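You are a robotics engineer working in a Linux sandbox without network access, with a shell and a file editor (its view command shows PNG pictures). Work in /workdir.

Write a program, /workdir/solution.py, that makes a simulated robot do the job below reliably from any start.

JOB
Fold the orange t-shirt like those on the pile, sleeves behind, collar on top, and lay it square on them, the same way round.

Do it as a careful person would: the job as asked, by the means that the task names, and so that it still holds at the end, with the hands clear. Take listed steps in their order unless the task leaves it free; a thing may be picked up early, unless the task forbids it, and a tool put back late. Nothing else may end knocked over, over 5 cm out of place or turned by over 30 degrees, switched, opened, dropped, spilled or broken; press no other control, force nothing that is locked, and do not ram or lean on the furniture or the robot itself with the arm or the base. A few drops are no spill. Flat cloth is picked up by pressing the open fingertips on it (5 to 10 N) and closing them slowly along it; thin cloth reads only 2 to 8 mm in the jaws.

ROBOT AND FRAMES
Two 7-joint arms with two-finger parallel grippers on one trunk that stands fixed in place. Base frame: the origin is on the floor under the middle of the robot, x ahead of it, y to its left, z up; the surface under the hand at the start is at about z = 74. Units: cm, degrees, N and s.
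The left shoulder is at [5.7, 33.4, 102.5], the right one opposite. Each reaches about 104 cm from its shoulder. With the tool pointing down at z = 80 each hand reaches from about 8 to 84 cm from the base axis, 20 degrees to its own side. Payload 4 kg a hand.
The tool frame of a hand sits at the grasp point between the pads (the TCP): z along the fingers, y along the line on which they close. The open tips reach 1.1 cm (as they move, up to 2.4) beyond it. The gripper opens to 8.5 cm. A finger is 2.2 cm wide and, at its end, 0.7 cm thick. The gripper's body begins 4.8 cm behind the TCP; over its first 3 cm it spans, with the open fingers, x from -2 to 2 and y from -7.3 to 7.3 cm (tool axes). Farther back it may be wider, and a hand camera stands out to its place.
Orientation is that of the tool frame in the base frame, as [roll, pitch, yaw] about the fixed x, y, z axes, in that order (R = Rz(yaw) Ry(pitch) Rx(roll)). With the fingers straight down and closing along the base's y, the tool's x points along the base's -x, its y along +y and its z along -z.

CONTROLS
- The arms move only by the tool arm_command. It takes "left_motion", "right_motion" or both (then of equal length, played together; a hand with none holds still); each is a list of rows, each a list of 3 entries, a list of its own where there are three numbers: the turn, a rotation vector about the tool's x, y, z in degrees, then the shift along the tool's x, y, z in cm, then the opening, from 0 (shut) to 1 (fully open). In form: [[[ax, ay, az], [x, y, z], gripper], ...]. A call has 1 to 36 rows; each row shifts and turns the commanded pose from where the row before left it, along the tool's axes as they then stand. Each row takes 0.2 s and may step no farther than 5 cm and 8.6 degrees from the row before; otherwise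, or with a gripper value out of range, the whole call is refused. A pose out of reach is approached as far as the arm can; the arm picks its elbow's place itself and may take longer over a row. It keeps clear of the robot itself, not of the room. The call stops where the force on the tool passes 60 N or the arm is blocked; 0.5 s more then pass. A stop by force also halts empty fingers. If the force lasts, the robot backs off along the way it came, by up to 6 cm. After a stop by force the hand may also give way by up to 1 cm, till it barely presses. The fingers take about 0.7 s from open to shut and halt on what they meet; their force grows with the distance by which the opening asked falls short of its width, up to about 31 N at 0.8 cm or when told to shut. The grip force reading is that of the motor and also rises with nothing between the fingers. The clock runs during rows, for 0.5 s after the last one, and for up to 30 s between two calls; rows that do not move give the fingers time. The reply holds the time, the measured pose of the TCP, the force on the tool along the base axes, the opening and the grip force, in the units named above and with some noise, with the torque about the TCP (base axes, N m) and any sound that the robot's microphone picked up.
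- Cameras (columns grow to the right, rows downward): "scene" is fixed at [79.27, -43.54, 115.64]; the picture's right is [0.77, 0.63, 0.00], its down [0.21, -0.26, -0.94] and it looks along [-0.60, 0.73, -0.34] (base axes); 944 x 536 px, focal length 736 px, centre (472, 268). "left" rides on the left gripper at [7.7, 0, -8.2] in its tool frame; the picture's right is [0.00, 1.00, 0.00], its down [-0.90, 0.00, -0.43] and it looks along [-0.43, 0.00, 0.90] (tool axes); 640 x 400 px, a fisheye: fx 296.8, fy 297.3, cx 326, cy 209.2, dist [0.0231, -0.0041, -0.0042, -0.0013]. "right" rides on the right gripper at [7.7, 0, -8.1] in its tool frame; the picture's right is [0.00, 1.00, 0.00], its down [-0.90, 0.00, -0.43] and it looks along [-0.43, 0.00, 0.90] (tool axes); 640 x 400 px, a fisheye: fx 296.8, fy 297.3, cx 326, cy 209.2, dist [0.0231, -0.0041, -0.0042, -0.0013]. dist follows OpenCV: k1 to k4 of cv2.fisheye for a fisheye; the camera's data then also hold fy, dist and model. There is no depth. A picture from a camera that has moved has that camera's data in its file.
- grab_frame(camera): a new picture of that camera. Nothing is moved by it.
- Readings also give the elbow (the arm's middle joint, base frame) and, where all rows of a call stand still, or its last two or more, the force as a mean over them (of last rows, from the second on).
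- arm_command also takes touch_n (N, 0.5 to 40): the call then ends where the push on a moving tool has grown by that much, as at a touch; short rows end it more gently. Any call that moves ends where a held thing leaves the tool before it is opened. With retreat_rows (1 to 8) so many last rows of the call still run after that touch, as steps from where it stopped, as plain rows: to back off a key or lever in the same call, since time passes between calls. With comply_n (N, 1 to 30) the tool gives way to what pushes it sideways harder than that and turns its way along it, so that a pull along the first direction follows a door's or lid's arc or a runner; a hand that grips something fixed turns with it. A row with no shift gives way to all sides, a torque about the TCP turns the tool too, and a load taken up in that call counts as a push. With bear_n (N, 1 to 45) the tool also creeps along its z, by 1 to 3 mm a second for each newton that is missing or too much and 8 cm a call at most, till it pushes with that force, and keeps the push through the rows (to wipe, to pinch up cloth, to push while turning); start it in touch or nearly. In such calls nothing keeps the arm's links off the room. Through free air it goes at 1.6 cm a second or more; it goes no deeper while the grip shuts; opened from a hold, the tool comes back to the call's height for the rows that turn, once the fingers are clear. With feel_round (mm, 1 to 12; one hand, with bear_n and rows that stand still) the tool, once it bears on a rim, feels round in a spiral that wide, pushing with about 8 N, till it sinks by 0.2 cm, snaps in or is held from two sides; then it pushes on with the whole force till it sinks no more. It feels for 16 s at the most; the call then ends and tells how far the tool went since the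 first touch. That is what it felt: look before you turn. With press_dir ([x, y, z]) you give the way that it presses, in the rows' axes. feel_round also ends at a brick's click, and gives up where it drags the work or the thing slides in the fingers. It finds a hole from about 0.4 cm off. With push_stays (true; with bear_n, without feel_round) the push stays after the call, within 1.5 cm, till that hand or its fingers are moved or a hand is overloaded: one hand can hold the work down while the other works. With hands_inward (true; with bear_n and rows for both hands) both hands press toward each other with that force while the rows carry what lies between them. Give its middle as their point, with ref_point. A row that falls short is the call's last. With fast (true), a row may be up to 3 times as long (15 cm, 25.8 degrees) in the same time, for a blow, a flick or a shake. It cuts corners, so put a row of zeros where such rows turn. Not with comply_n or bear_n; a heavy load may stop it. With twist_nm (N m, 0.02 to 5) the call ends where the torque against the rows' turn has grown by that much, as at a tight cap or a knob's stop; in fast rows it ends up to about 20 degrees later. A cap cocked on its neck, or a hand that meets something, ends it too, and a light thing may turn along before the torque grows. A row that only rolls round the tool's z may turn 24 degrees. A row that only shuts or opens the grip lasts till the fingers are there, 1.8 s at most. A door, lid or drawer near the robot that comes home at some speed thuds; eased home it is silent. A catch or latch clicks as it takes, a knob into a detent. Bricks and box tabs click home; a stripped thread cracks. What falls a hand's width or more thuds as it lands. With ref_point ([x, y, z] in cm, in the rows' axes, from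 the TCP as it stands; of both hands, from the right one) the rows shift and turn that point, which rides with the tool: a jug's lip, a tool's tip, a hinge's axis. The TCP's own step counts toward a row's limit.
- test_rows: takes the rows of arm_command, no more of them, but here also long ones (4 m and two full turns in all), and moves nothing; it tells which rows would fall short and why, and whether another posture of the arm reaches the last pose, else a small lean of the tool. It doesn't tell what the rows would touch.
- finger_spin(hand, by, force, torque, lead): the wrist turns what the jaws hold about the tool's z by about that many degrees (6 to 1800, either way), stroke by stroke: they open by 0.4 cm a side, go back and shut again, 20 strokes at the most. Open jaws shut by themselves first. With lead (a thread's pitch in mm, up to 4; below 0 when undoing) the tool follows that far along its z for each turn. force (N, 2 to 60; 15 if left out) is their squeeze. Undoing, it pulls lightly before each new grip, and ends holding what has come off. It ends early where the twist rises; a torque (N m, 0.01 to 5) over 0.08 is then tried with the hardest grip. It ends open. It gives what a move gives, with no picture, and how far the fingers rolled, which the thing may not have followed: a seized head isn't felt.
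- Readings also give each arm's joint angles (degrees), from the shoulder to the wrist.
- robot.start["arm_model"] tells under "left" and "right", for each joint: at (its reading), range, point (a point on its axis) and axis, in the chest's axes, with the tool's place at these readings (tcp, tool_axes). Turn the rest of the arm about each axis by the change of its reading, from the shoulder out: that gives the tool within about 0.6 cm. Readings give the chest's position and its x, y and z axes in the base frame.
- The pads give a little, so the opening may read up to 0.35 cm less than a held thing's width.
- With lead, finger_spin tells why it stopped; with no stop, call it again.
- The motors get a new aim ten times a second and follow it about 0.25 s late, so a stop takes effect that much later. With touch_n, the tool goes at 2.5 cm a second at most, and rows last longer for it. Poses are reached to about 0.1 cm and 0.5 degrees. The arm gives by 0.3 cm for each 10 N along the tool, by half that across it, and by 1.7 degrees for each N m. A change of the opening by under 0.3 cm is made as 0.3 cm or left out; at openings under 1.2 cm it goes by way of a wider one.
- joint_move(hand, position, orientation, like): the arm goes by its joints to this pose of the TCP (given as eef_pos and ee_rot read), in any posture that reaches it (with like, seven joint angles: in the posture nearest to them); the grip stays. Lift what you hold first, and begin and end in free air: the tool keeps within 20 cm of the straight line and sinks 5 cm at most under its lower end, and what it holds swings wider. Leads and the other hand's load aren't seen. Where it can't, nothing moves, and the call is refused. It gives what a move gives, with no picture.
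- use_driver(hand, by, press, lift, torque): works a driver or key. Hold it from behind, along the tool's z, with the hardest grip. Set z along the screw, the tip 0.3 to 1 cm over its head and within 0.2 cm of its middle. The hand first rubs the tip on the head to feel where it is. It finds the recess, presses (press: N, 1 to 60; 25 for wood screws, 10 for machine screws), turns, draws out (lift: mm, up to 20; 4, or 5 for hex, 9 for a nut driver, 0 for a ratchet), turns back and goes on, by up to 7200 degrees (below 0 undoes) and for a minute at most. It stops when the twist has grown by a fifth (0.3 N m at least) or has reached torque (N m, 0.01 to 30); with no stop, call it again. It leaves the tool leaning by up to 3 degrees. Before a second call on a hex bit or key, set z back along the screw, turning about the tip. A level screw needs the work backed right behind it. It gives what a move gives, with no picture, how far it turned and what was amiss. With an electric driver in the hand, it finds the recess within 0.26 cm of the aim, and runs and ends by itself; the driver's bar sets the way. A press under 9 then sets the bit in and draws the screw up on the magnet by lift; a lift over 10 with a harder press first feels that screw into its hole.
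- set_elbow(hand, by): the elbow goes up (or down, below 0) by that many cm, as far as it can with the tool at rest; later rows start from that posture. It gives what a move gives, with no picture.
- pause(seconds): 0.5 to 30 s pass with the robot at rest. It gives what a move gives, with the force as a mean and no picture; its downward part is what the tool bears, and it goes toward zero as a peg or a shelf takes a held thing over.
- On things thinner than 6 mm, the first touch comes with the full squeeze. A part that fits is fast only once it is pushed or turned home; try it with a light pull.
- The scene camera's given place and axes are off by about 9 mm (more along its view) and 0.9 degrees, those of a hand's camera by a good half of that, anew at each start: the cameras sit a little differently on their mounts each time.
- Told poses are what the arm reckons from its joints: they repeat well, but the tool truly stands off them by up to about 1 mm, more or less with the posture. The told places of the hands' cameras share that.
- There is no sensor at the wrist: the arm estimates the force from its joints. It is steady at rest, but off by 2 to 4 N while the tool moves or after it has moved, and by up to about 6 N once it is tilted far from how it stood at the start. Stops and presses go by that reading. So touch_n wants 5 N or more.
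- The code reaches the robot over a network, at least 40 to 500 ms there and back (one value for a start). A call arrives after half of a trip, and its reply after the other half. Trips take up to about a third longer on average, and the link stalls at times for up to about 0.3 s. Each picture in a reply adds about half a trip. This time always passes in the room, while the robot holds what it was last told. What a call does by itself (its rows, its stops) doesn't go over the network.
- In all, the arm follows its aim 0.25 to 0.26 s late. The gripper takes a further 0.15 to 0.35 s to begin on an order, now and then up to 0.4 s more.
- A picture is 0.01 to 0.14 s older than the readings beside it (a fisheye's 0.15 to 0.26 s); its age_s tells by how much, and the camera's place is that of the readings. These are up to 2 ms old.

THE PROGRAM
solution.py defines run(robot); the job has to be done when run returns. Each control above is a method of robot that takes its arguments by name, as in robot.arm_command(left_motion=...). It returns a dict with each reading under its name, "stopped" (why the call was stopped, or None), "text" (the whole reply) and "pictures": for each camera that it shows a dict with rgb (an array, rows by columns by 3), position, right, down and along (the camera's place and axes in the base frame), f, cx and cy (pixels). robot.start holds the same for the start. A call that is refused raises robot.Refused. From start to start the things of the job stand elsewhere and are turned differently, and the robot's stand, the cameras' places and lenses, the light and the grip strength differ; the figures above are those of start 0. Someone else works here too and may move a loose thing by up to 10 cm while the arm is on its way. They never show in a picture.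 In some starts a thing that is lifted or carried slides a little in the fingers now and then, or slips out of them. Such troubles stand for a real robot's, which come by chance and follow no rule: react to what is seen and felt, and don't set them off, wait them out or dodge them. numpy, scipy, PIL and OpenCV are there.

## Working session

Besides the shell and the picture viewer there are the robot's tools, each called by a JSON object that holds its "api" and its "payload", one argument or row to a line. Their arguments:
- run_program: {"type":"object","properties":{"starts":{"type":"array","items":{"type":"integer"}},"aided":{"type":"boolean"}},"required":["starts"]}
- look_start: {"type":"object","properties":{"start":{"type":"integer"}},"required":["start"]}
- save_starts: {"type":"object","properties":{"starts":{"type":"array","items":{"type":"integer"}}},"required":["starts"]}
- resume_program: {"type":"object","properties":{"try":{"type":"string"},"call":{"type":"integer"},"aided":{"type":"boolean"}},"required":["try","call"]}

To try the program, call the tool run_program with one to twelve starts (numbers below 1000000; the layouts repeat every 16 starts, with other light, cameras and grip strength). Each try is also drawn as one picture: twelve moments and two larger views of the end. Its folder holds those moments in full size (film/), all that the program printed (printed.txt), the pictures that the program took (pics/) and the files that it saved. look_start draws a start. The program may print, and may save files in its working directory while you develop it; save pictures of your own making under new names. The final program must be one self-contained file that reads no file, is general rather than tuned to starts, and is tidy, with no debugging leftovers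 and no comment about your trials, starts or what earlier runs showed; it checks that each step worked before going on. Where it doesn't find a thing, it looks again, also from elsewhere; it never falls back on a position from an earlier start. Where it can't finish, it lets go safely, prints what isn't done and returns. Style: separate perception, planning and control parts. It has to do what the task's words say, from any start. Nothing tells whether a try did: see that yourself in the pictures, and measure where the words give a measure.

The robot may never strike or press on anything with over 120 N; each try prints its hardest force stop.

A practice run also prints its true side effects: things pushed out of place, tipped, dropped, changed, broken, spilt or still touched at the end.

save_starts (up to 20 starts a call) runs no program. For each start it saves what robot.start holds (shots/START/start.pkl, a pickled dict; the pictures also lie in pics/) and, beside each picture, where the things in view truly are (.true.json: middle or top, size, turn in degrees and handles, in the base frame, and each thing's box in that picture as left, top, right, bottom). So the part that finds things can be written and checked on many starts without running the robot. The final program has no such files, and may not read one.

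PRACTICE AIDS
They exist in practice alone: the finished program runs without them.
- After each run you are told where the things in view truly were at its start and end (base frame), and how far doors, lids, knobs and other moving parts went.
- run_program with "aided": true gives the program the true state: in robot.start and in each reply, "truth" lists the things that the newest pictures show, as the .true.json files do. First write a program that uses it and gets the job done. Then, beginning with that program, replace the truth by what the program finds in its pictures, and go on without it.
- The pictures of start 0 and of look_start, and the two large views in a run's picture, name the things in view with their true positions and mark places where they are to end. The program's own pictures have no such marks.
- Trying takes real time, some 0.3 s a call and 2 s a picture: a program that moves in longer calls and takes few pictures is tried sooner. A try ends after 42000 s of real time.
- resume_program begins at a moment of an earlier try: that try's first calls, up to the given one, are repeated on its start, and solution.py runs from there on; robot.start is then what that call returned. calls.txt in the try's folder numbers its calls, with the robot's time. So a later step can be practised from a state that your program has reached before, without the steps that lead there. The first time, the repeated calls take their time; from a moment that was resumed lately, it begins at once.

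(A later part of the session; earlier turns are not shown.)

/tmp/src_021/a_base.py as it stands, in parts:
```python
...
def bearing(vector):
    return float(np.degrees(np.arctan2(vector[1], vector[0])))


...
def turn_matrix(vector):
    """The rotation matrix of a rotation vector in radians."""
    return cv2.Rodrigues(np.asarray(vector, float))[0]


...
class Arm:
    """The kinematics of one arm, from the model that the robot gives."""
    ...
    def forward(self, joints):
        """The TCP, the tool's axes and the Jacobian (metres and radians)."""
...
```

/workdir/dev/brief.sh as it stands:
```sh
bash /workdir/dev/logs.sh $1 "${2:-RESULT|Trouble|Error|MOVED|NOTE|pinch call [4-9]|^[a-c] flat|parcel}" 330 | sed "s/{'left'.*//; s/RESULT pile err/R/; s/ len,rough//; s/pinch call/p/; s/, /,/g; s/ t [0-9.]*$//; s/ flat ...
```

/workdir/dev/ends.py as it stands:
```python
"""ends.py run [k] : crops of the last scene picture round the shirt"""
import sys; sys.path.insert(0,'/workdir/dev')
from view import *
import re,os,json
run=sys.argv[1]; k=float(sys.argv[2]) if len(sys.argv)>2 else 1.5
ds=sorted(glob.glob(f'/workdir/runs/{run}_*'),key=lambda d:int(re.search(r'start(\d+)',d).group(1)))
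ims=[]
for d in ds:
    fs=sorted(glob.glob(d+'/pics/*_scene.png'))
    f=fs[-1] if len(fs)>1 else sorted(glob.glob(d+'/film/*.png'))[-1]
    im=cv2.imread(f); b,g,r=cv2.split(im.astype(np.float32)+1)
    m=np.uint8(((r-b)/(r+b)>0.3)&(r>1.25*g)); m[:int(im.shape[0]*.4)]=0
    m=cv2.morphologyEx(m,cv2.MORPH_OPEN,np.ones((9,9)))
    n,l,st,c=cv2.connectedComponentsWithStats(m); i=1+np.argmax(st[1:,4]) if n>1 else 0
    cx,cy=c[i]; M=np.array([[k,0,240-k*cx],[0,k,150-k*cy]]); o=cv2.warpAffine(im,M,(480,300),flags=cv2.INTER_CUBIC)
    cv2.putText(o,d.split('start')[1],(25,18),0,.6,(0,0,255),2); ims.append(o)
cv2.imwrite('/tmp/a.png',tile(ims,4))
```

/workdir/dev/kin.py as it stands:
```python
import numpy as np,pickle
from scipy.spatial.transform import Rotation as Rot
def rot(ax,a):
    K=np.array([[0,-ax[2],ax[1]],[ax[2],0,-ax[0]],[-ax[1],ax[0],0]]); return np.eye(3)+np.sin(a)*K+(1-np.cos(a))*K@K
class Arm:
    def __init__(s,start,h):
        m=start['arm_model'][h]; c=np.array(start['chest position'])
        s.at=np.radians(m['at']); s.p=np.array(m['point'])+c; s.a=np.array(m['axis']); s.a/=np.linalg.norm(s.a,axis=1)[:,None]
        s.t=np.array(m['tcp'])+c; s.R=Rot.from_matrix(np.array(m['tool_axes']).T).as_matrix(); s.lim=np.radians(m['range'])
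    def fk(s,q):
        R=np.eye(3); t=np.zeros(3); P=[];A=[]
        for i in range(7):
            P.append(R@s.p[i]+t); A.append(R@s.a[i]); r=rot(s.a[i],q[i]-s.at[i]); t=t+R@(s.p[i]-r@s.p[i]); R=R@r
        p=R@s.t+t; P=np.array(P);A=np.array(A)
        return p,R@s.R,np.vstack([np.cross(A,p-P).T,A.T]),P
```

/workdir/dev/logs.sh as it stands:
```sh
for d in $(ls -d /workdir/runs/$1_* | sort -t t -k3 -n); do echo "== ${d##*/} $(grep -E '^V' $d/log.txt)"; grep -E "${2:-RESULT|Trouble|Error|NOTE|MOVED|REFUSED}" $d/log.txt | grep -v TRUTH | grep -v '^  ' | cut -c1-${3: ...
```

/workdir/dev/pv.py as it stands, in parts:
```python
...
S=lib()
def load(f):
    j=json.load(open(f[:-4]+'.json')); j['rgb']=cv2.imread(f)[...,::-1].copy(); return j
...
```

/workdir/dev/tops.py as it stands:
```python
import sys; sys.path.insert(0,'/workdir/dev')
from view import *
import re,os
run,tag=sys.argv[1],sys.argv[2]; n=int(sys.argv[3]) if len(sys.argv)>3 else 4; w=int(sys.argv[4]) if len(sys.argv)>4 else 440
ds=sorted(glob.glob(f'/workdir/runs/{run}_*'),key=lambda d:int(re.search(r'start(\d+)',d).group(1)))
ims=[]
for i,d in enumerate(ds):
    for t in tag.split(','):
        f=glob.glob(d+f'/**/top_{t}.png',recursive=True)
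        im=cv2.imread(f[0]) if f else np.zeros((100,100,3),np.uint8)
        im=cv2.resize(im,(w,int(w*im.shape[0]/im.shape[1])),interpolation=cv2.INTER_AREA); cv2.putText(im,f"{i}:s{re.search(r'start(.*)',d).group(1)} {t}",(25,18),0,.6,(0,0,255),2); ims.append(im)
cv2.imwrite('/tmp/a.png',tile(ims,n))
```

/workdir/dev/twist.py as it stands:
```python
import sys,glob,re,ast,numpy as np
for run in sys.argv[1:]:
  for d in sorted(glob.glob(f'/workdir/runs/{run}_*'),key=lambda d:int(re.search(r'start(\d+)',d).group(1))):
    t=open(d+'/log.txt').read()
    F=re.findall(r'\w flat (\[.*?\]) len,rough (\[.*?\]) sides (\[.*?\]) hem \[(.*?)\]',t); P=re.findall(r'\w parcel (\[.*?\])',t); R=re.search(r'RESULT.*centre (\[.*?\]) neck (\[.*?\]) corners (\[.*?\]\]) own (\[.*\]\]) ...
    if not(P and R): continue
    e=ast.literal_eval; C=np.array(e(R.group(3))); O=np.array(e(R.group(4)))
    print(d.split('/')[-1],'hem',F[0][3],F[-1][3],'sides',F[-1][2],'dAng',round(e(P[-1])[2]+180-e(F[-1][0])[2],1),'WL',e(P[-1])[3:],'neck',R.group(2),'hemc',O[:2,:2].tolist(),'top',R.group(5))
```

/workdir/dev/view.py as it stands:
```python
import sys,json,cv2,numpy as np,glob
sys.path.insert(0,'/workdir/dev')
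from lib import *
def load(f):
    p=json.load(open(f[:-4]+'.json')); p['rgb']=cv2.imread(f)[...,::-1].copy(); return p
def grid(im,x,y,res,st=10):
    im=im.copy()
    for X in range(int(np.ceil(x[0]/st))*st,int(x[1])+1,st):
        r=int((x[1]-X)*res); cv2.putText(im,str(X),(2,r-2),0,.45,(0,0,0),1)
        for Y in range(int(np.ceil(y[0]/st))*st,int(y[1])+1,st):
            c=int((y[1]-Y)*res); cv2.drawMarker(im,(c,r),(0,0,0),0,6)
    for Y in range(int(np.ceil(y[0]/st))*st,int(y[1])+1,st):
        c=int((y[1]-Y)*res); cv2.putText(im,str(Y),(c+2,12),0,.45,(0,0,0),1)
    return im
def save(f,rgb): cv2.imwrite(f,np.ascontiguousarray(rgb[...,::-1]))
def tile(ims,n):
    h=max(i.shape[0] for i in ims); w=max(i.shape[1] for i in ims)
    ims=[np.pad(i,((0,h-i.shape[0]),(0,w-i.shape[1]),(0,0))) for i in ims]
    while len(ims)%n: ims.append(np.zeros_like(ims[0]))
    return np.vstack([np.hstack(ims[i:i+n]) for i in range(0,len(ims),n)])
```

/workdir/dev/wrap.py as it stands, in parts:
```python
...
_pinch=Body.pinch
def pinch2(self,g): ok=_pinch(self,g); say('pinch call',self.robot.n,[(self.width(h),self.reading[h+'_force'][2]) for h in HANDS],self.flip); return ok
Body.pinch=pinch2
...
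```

```bash
cd /workdir && python3 dev/twist.py 022; bash dev/logs.sh 022 "Trouble|Error|MOVED|NOTE|FINAL|pinch call ([4-9].|1..) " 200 | sed "s/{'left'.*//; s/pinch call/p/; s/, /,/g"; python3 dev/tops.py 022 d 4 400
```

```text
022_start4 hem 4.4 6.6 sides [-9.0, 8.8, -9.3, 8.8] dAng 6.7 WL [19.2, 21.9] neck [1.0, 10.3] hemc [[-5.9, 5.5], [4.7, 5.5]] top 81.8
022_start5 hem 1.4 2.1 sides [-8.8, 9.6, -9.2, 9.6] dAng 1.4 WL [19.8, 21.6] neck [-0.0, 9.8] hemc [[-8.1, 8.0], [6.4, 7.1]] top 81.7
022_start6 hem 5.5 5.2 sides [-8.4, 7.1, -9.2, 7.1] dAng 8.0 WL [17.9, 21.2] neck [-0.6, 10.1] hemc [[-2.8, 8.2], [3.5, 8.2]] top 82.1
022_start7 hem 3.7 3.9 sides [-8.3, 8.9, -7.8, 8.9] dAng 4.2 WL [17.6, 21.5] neck [0.2, 9.3] hemc [[-4.7, 8.9], [4.8, 8.0]] top 81.5
022_start8 hem 4.6 5.6 sides [-9.2, 8.7, -8.8, 8.7] dAng 1.0 WL [19.0, 21.6] neck [-0.3, 9.3] hemc [[-5.5, 6.0], [5.8, 8.8]] top 81.5
022_start9 hem 3.9 3.0 sides [-8.7, 8.9, -8.6, 8.9] dAng -0.1 WL [18.9, 21.4] neck [-1.3, 8.3] hemc [[-4.8, 5.9], [4.7, 7.9]] top 82.1
022_start10 hem 4.4 3.2 sides [-7.5, 8.8, -8.0, 8.8] dAng 10.2 WL [18.2, 21.6] neck [0.1, 9.9] hemc [[-8.0, 8.6], [6.1, 8.3]] top 81.7
022_start11 hem 3.7 2.0 sides [-8.6, 8.8, -8.3, 8.8] dAng 5.8 WL [18.6, 21.7] neck [0.3, 10.4] hemc [[-2.9, 8.0], [4.5, 6.3]] top 81.7
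022_start12 hem 3.2 3.8 sides [-9.0, 9.4, -7.8, 9.4] dAng 7.0 WL [19.4, 21.3] neck [-0.4, 8.7] hemc [[-6.2, 7.7], [4.6, 8.4]] top 82.2
022_start13 hem 1.8 1.9 sides [-8.5, 9.8, -8.9, 9.8] dAng 1.5 WL [19.9, 21.6] neck [0.3, 9.3] hemc [[-7.5, 8.5], [6.4, 8.1]] top 81.5
022_start14 hem 2.6 1.7 sides [-8.4, 8.6, -8.2, 8.6] dAng 8.6 WL [18.5, 21.2] neck [1.0, 9.6] hemc [[-4.5, 7.3], [4.7, 5.6]] top 82.1
== 022_start4 V 0 (0,0.6) 0 (1.2,0.5,2.6)
p 51 [(0.32,5.2),(0.24,3.4)] 
p 69 [(0.71,9.2),(0.69,5.7)] 
FINAL [0.3,-0.6,-1.5,0.6,-0.2,3.2]
== 022_start5 V 1 (0,0.6) 1 (1.6,0.6,3.5)
p 51 [(0.39,2.6),(0.25,4.7)] 
p 69 [(0.87,7.8),(0.73,8.0)] 
FINAL [0.2,-0.6,0.4,1.2,-0.5,2.8]
== 022_start6 V 2 (1,0.6) 0 (1.9,0.68,4.2)
p 51 [(0.32,4.1),(0.25,5.7)] 
p 69 [(0.76,9.4),(0.76,10.5)] 
FINAL [0.0,-0.7,-0.7,-2.6,-1.5,3.6]
== 022_start7 V 3 (1,0.6) 1 (1.2,0.5,2.6)
p 51 [(0.43,5.7),(0.28,6.8)] 
p 69 [(0.71,12.4),(0.65,8.6)] 
FINAL [0.4,-1.4,-1.6,-0.1,-0.8,3.0]
== 022_start8 V 4 (0,0.6) 0 (1.6,0.6,3.5)
p 51 [(0.36,3.7),(0.24,5.2)] 
p 69 [(0.72,7.9),(0.67,7.9)] 
FINAL [0.1,-1.0,3.0,0.2,-0.7,3.0]
== 022_start9 V 5 (0,0.6) 1 (1.9,0.68,4.2)
p 51 [(0.29,3.9),(0.32,4.2)] 
p 69 [(0.76,8.2),(0.76,9.3)] 
FINAL [-0.2,-1.6,2.7,-0.9,-1.4,3.5]
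== 022_start10 V 6 (1,0.6) 0 (1.2,0.5,2.6)
p 51 [(0.45,3.6),(0.0,2.7)] 
p 64 [(0.48,5.2),(0.0,1.9)] 
p 77 [(0.53,8.3),(0.17,5.6)] 
p 95 [(0.56,6.8),(0.67,5.6)] 
FINAL [0.4,-0.4,2.6,-0.1,-0.6,3.0]
== 022_start11 V 7 (1,0.6) 1 (1.6,0.6,3.5)
p 51 [(0.44,4.0),(0.3,5.6)] 
p 69 [(0.63,8.5),(0.81,7.5)] 
FINAL [0.7,-0.4,-1.8,-0.9,-0.3,3.0]
== 022_start12 V 8 (0,0.6) 0 (1.9,0.68,4.2)
p 51 [(0.43,4.9),(0.23,5.3)] 
p 69 [(0.87,7.6),(0.81,9.0)] 
FINAL [0.2,-1.3,1.5,-0.2,-1.5,3.4]
== 022_start13 V 9 (0,0.6) 1 (1.2,0.5,2.6)
p 51 [(0.36,5.5),(0.29,3.1)] 
p 69 [(0.75,9.1),(0.64,7.2)] 
FINAL [0.5,-1.3,-1.0,1.7,-0.9,3.0]
== 022_start14 V 10 (1,0.6) 0 (1.6,0.6,3.5)
p 51 [(0.39,8.2),(0.2,6.2)] 
p 69 [(0.66,6.8),(0.7,7.9)] 
FINAL [0.3,-0.8,0.9,-1.2,-0.5,3.1]
== 022_start15 V 11 (1,0.6) 1 (1.9,0.68,4.2)
p 51 [(0.52,3.2),(0.16,4.2)] 
p 66 [(0.4,6.5),(0.81,4.4)] 
MOVED
MOVED
MOVED
MOVED
<run_path>.Trouble: the fingers get no hold of the cloth
```

View /tmp/a.png

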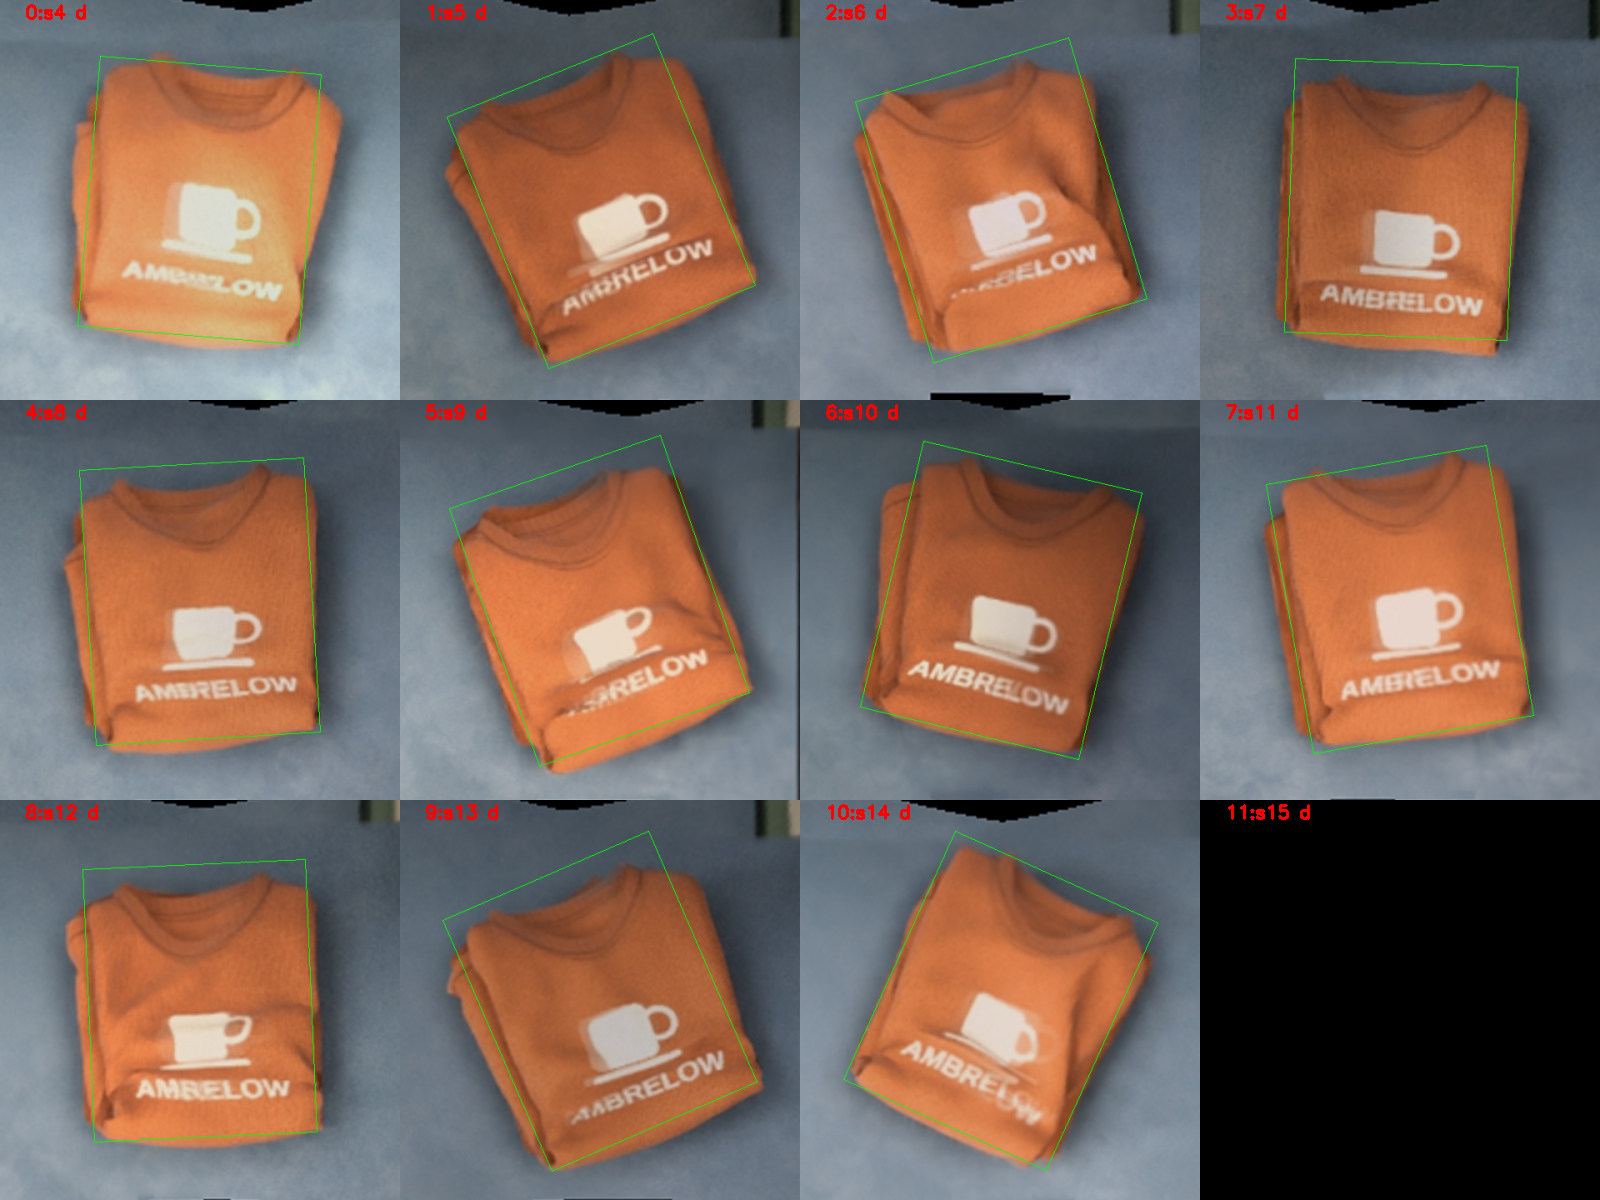

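```bash
cd /workdir && python3 dev/tops.py 022 a,b,c 6 300; cat > /tmp/l.py <<'E'
import sys,re,ast; sys.path.insert(0,'/workdir/dev')
from pv import *
import pickle
for s in range(4,16):
    st=pickle.load(open(f'/workdir/shots/{s}/start.pkl','rb')); A=S.Arm(st,'right')
    for l in open(f'/workdir/runs/022_start{s}/moves.txt'):
        if l.startswith('51 '):
            m=re.search(r'r:(\[.*?\]) F(\[.*?\]) w([\d.]+) q(\[.*?\])',l); q=np.radians(ast.literal_eval(m.group(4))); p,R,_=A.forward(q)
            print(s,m.group(1),m.group(2),m.group(3),'tool z',np.degrees(R[:2,2]).round(0),'closing tilt',np.degrees(R[2,1]).round(0),'dir',S.bearing(R[:2,1]).__round__())
E
python3 /tmp/l.py; grep -E "flat|let go" runs/022_start15/log.txt runs/022_start10/log.txt -h | cut -c1-140
```

```text
4 [56.22, 26.09, 76.89] [-1.3, 0.3, 3.4] 0.24 tool z [ 1. 19.] closing tilt -18.0 dir -118
5 [50.86, 26.33, 76.93] [0.1, -1.7, 4.7] 0.25 tool z [-2. 13.] closing tilt -11.0 dir -116
6 [51.69, 26.23, 76.9] [2.0, 0.2, 5.7] 0.25 tool z [-1. 13.] closing tilt -11.0 dir -120
7 [51.83, 26.02, 76.94] [0.9, 3.1, 6.8] 0.28 tool z [-2. 13.] closing tilt -10.0 dir -118
8 [51.11, 26.45, 76.91] [-0.6, -1.3, 5.2] 0.24 tool z [-2. 12.] closing tilt -10.0 dir -117
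9 [49.16, 26.4, 76.96] [1.2, -1.6, 4.2] 0.32 tool z [-3. 10.] closing tilt -8.0 dir -114
10 [56.54, 25.85, 76.75] [1.5, 1.0, 2.7] 0.0 tool z [ 1. 20.] closing tilt -18.0 dir -119
11 [59.42, 26.05, 76.81] [-0.1, -0.6, 5.6] 0.3 tool z [ 1. 23.] closing tilt -22.0 dir -116
12 [50.71, 26.26, 76.91] [-2.9, 0.8, 5.3] 0.23 tool z [-2. 12.] closing tilt -10.0 dir -115
13 [57.88, 25.82, 76.92] [-2.2, -0.7, 3.1] 0.29 tool z [ 2. 21.] closing tilt -19.0 dir -117
14 [54.5, 25.85, 76.94] [0.6, 0.3, 6.2] 0.2 tool z [-1. 16.] closing tilt -14.0 dir -117
15 [56.08, 26.0, 76.87] [-1.0, 1.0, 4.2] 0.16 tool z [-0. 19.] closing tilt -17.0 dir -117
let go call 24 [0.23, 0.23]
a flat [49.2, -14.5, 89.3] len,rough [42.1, 0.4] sides [-15.7, 9.0, -16.1, 9.0] hem [2.4] area 1143
let go call 38 [0.23, 0.2]
b flat [47.4, -14.3, 88.4] len,rough [42.3, 0.5] sides [-8.2, 9.3, -7.3, 9.3] hem [3.1] area 735
let go call 53 [0.48, 0.0]
c flat [48.7, -12.1, 96.4] len,rough [41.3, 13.4] sides [-8.2, 9.8, -5.2, 9.8] hem [-10.1] area 618
let go call 67 [0.4, 0.75]
let go call 24 [0.25, 0.25]
a flat [49.7, -14.2, 88.3] len,rough [42.0, 1.0] sides [-16.0, 7.8, -17.0, 7.8] hem [4.4] area 1114
let go call 38 [0.2, 0.2]
b flat [47.5, -13.9, 86.3] len,rough [42.3, 0.8] sides [-7.9, 8.2, -8.2, 8.2] hem [2.6] area 712
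let go call 51 [0.45, 0.0]
c flat [48.0, -11.8, 87.3] len,rough [41.6, 0.5] sides [-7.8, 8.8, -7.7, 8.8] hem [2.8] area 702
let go call 64 [0.48, 0.0]
e flat [48.7, -10.1, 88.2] len,rough [41.5, 0.7] sides [-7.5, 8.8, -8.0, 8.8] hem [3.2] area 706
let go call 78 [0.48, 0.17]
let go call 97 [0.48, 0.59]
```

View /tmp/a.png

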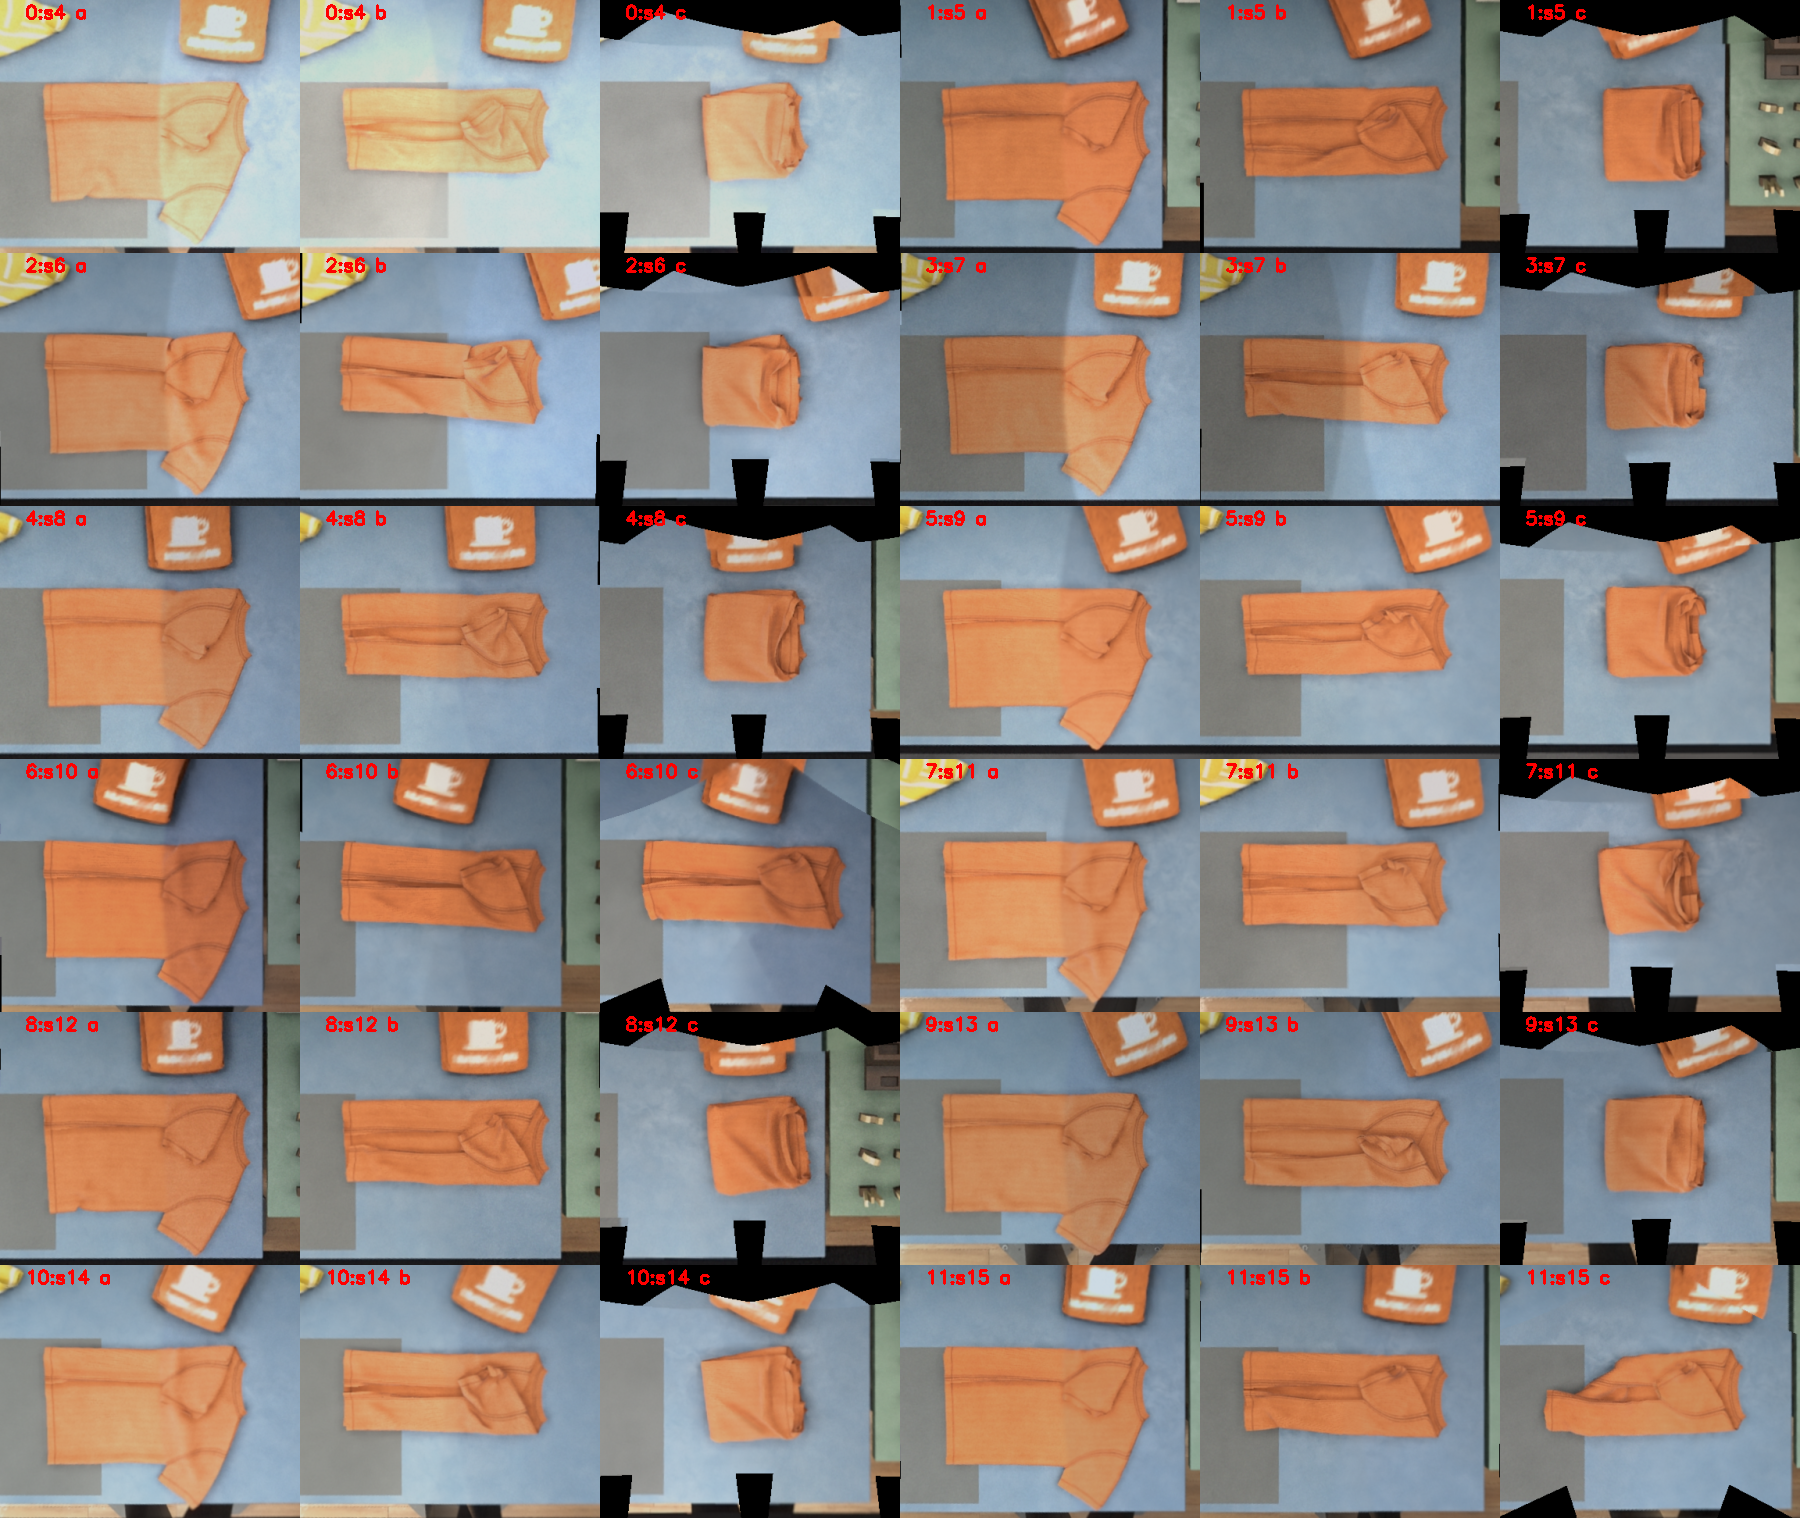

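```bash
cd /workdir && python3 dev/ends.py 022 1.3; python3 - <<'E'
import pickle
s=pickle.load(open('/workdir/shots/4/start.pkl','rb')); print(s['arm_model']['right']['range'])
E
```

```text
[[-175.0, 175.0], [-126.0, 126.0], [-175.0, 175.0], [2.0, 145.0], [-175.0, 175.0], [-117.0, 117.0], [-175.0, 175.0]]
```

View /tmp/a.png

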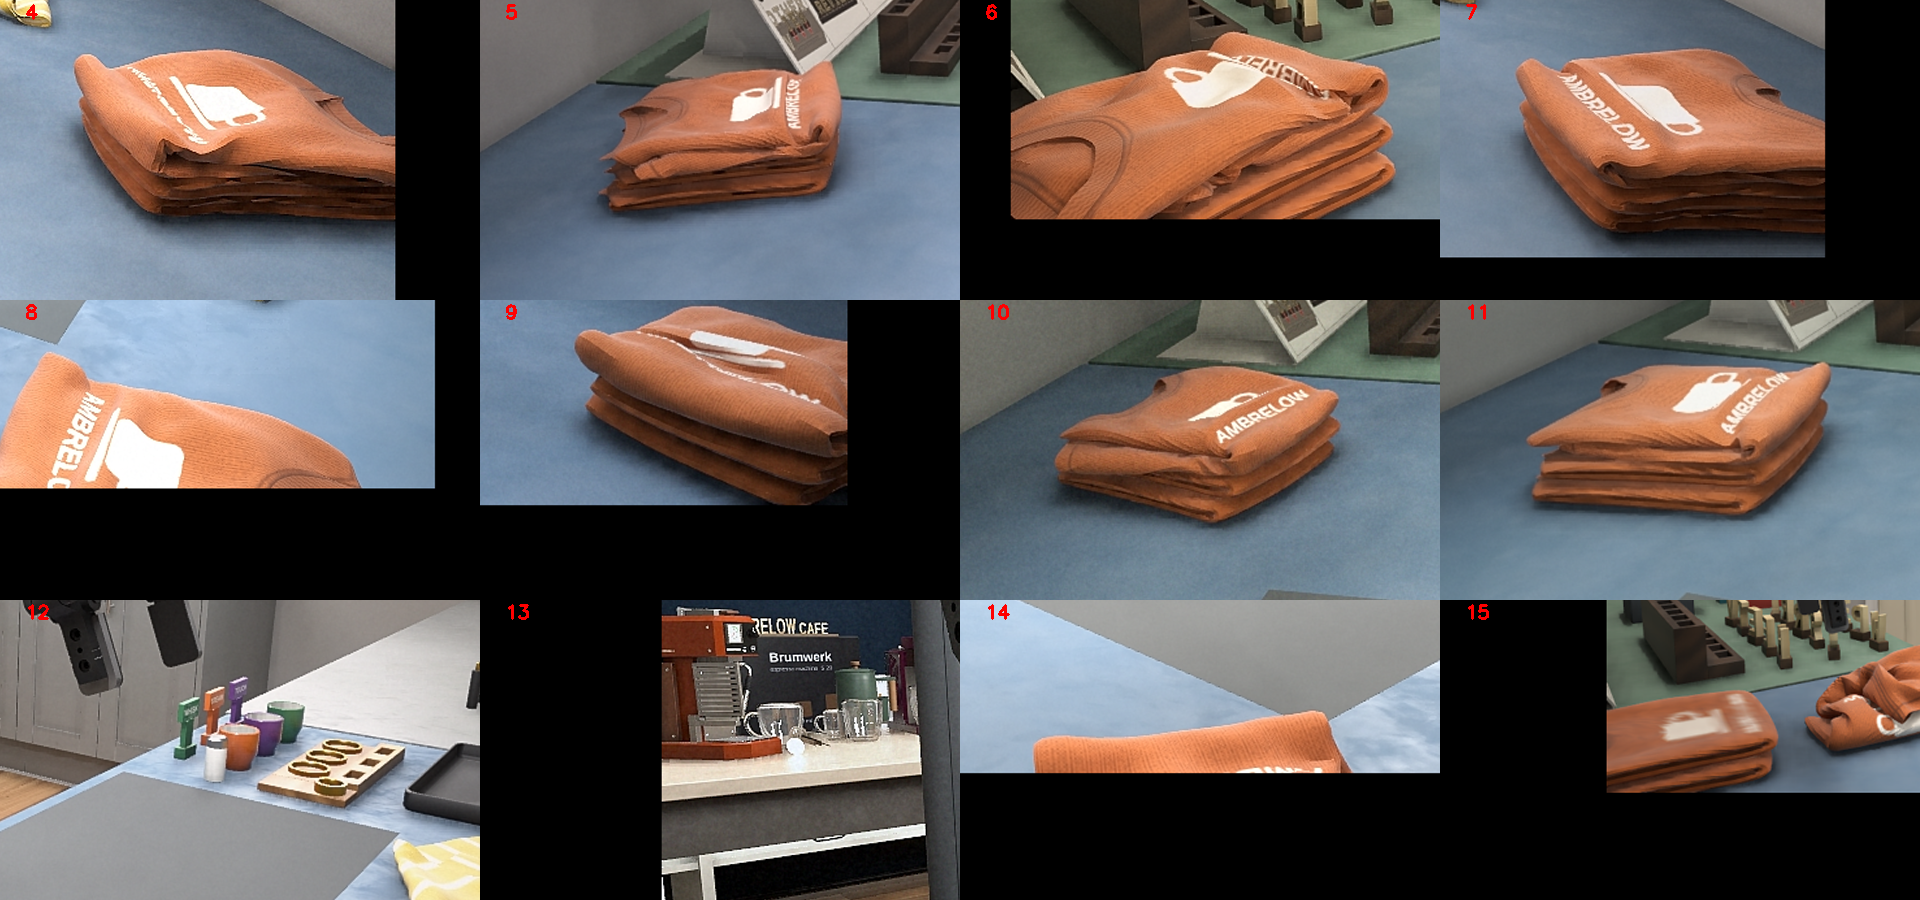

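```bash
cd /workdir && cat dev/fake.py | cut -c1-260; cat dev/pv.py | head -20 | cut -c1-200; tail -1 runs/015_start11/moves.txt | cut -c1-260
```

```text
"""dry run of solution.py against a kinematic stand-in: catches exceptions, row limit errors, joint margins"""
import sys,pickle,json,numpy as np,os,importlib.util
sys.path.insert(0,'/workdir/dev')
from kin import *
class Refused(Exception): pass
def things(n):
    th=[]
    for c in ('scene','left','right'): th+=json.load(open(f'/workdir/shots/{n}/pics/000_{c}.true.json'))['things']
    return th
class Fake:
    Refused=Refused
    def __init__(s,n,verbose=False):
        s.n=n; s.start=pickle.load(open(f'/workdir/shots/{n}/start.pkl','rb')); s.cur=dict(s.start); s.t=0; s.calls=0; s.v=verbose
        s.start['truth']=s.cur['truth']=things(n)
        s.A={h:Arm(s.start,h) for h in('left','right')}; s.q={h:np.radians(s.start[h+'_joint angles']) for h in s.A}
    def ik(s,h,P,R):
        q=s.q[h]
        for i in range(12):
            p,r,J,_=s.A[h].fk(q); e=np.r_[(P-p)/100,Rot.from_matrix(R@r.T).as_rotvec()]; J=J.copy(); J[:3]/=100
            if np.abs(e).max()<2e-4: break
            d=J.T@np.linalg.solve(J@J.T+1e-4*np.eye(6),e); q=q+d*min(1,.08/np.abs(d).max())
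        s.q[h]=q; return np.linalg.norm(e[:3])*100
    def arm_command(s,**k):
        s.calls+=1
        for h in ('left','right'):
            rows=k.get(h+'_motion')
            if not rows: continue
            assert len(rows)<=36
            P=np.array(s.cur[h+'_eef_pos']); R=Rot.from_euler('xyz',s.cur[h+'_ee_rot'],degrees=True).as_matrix(); bad={}
            for rv,sh,g in rows:
                m=3 if k.get('fast') else 1
                assert np.linalg.norm(sh)<=5*m,sh; assert 0<=g<=1
                assert np.linalg.norm(rv)<=8.6*m or (rv[0]==rv[1]==0 and not any(sh) and abs(rv[2])<=24),rv
                P=P+R@sh; R=R@Rot.from_rotvec(rv,degrees=True).as_matrix()
                e=s.ik(h,P,R); q=np.degrees(s.q[h])
                for nm,val,b in (('err',e,e>.3),('q1',q[0],abs(q[0])>110),('q3',q[2],abs(q[2])>95),('q4',q[3],q[3]<18 or q[3]>142),('q5',q[4],abs(q[4])>150),('q6',q[5],abs(q[5])>108 or abs(q[5])<8),('q7',q[6],abs(q[6])>160)):
                    if b: bad[nm]=(round(float(val),1),P.round().tolist())
            if bad: print(s.n,'call',s.calls,h,bad)
            if s.v: print(s.n,s.calls,h,P.round(),q.round())
            s.cur[h+'_eef_pos']=P.round(2).tolist(); s.cur[h+'_ee_rot']=Rot.from_matrix(R).as_euler('xyz',degrees=True).round(2).tolist(); s.cur[h+'_width']=max(.3,8.5*g); n=len(rows); s.cur[h+'_joint angles']=q.round(1).tolist()
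        s.t+=.2*n+.7; s.cur['t']=round(s.t,1); return dict(s.cur)
    def joint_move(s,hand,position,orientation,like):
        s.calls+=1; s.q[hand]=np.radians(like); e=s.ik(hand,np.array(position),Rot.from_euler('xyz',orientation,degrees=True).as_matrix())
        if e>.3 or np.abs(np.degrees(s.q[hand])-like).max()>3: print(s.n,'joint_move off',hand,e,like)
        if s.v: print(s.n,s.calls,'JM',hand,np.round(position),np.round(like))
        s.cur[hand+'_eef_pos']=position; s.cur[hand+'_ee_rot']=orientation; return dict(s.cur)
    def grab_frame(s,camera): return dict(s.cur)
    def pause(s,seconds): return dict(s.cur)
if __name__=='__main__':
    sp=importlib.util.spec_from_file_location('sol','/workdir/solution.py'); m=importlib.util.module_from_spec(sp); sp.loader.exec_module(m)
    os.makedirs('/tmp/fake',exist_ok=True); os.chdir('/tmp/fake'); m.FAKE=True
    for n in sys.argv[1:]:
        if n!='-v': m.run(Fake(int(n),'-v' in sys.argv))
import sys,glob,json,re,os,pickle,numpy as np,cv2,types
def lib():
    m=types.ModuleType('sol'); sys.modules['sol']=m
    exec(compile(''.join(open(f).read() for f in sorted(glob.glob('/workdir/src/[a-d]_*.py'))),'sol','exec'),m.__dict__); return m
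S=lib()
def load(f):
    j=json.load(open(f[:-4]+'.json')); j['rgb']=cv2.imread(f)[...,::-1].copy(); return j
def photos(d,pat=''):
    out=[]
    for f in sorted(glob.glob(f'/workdir/runs/{d}/pics/*.png')):
        b=os.path.basename(f)
        if 'scene' in b or not re.search(pat,b): continue
        p=S.Photo('left' if 'left' in b else 'right',load(f),np.zeros(6)); p.name=b[:-4]; out.append(p)
    return out
def tile(ims,n):
    h=max(i.shape[0] for i in ims); w=max(i.shape[1] for i in ims)
    ims=[np.pad(i if i.ndim==3 else np.dstack([i]*3),((0,h-i.shape[0]),(0,w-i.shape[1]),(0,0))) for i in ims]
    while len(ims)%n: ims.append(np.zeros_like(ims[0]))
    return np.vstack([np.hstack(ims[i:i+n]) for i in range(0,len(ims),n)])
def show(ims,n,f='/tmp/a.png'): cv2.imwrite(f,tile(ims,n)[...,::-1])
70 arm_command 144.7 l:[43.4, -1.36, 91.98] F[2.3, -1.0, -0.1] w0.63 q[40, 31, -10, 90, 14, 56, -67] r:[58.12, 0.47, 93.37] F[1.7, -0.1, -2.3] w0.63 q[29, 56, -8, 39, 3, 93, -23]
```

```bash
cd /workdir && cat > dev/clear.py <<'E'
import sys,re,ast,glob,pickle; sys.path.insert(0,'/workdir/dev')
from pv import *
def chain(A,q):
    turn,shift,pts=np.eye(3),np.zeros(3),[]
    for p,a,t in zip(A.points,A.joint_axes,q-A.rest):
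        pts.append(turn@p+shift); o=S.turn_matrix(a*t); shift=shift+turn@(p-o@p); turn=turn@o
    tcp=turn@A.tcp+shift; R=turn@A.tool
    return dict(fore=np.linspace(pts[3],pts[5],20),wrist=np.linspace(pts[5],tcp-12*R[:,2],8),cam=(tcp+R@[7.7,0,-8.2])[None],grip=np.linspace(tcp-12*R[:,2],tcp-4*R[:,2],4))
def gaps(AL,ql,AR,qr):
    L,R=chain(AL,ql),chain(AR,qr); d=lambda a,b:np.linalg.norm(a[:,None]-b,axis=-1).min()
    arm=lambda C:np.vstack([C['fore'],C['wrist']])
    return np.array([d(arm(L),arm(R)),d(L['cam'],np.vstack([R['grip'],arm(R)])),d(L['grip'],R['grip'])])
if __name__=='__main__':
    out=[]
    for f in glob.glob('/workdir/runs/01[2-5]_*/moves.txt')+glob.glob('/workdir/runs/02[2-9]_*/moves.txt'):
        s=re.search(r'start(\d+)',f).group(1); st=pickle.load(open(f'/workdir/shots/{int(s)%16}/start.pkl','rb')); A={h:S.Arm(st,h) for h in S.HANDS}
        for l in open(f):
            q=[np.radians(ast.literal_eval(x)) for x in re.findall(r'q(\[.*?\])',l)]
            out.append((gaps(A['left'],q[0],A['right'],q[1]).round(1).tolist(),f.split('/')[-2],l.split()[0]))
    for k in range(3): print(sorted(out,key=lambda o:o[0][k])[:5])
    print([o for o in out if o[1]=='015_start11' and o[2]=='70'])
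E
python3 dev/clear.py; grep -l "meet the other" runs/01[2-5]*/log.txt | xargs grep -H "meet the other" | cut -c1-60
```

```text
[([10.5, 8.8, 15.9], '014_start9', '70'), ([10.5, 9.1, 15.9], '014_start11', '80'), ([10.7, 9.3, 15.8], '015_start11', '70'), ([10.7, 7.6, 14.3], '022_start11', '53'), ([10.8, 16.3, 14.2], '012_start3', '68')]
[([13.7, 6.1, 12.5], '022_start15', '67'), ([14.1, 6.4, 12.7], '013_start10', '53'), ([12.4, 6.4, 13.0], '022_start15', '68'), ([14.7, 6.5, 13.3], '013_start10', '71'), ([14.4, 6.6, 13.4], '013_start10', '69')]
[([12.2, 19.1, 11.2], '012_start4', '47'), ([12.3, 14.6, 12.0], '012_start7', '70'), ([13.0, 14.1, 12.3], '012_start10', '70'), ([11.0, 15.1, 12.4], '012_start11', '69'), ([11.4, 14.8, 12.5], '012_start7', '69')]
[([10.7, 9.3, 15.8], '015_start11', '70')]
runs/012_start10/log.txt:NOTE 70 arm_command 180.4 None ['ri
runs/012_start4/log.txt:NOTE 47 arm_command 101.5 None ['rig
runs/014_start11/log.txt:NOTE 80 arm_command 151.4 None ['le
runs/014_start9/log.txt:NOTE 70 arm_command 153.8 None ['lef
runs/015_start11/log.txt:NOTE 70 arm_command 144.7 None ['le
```

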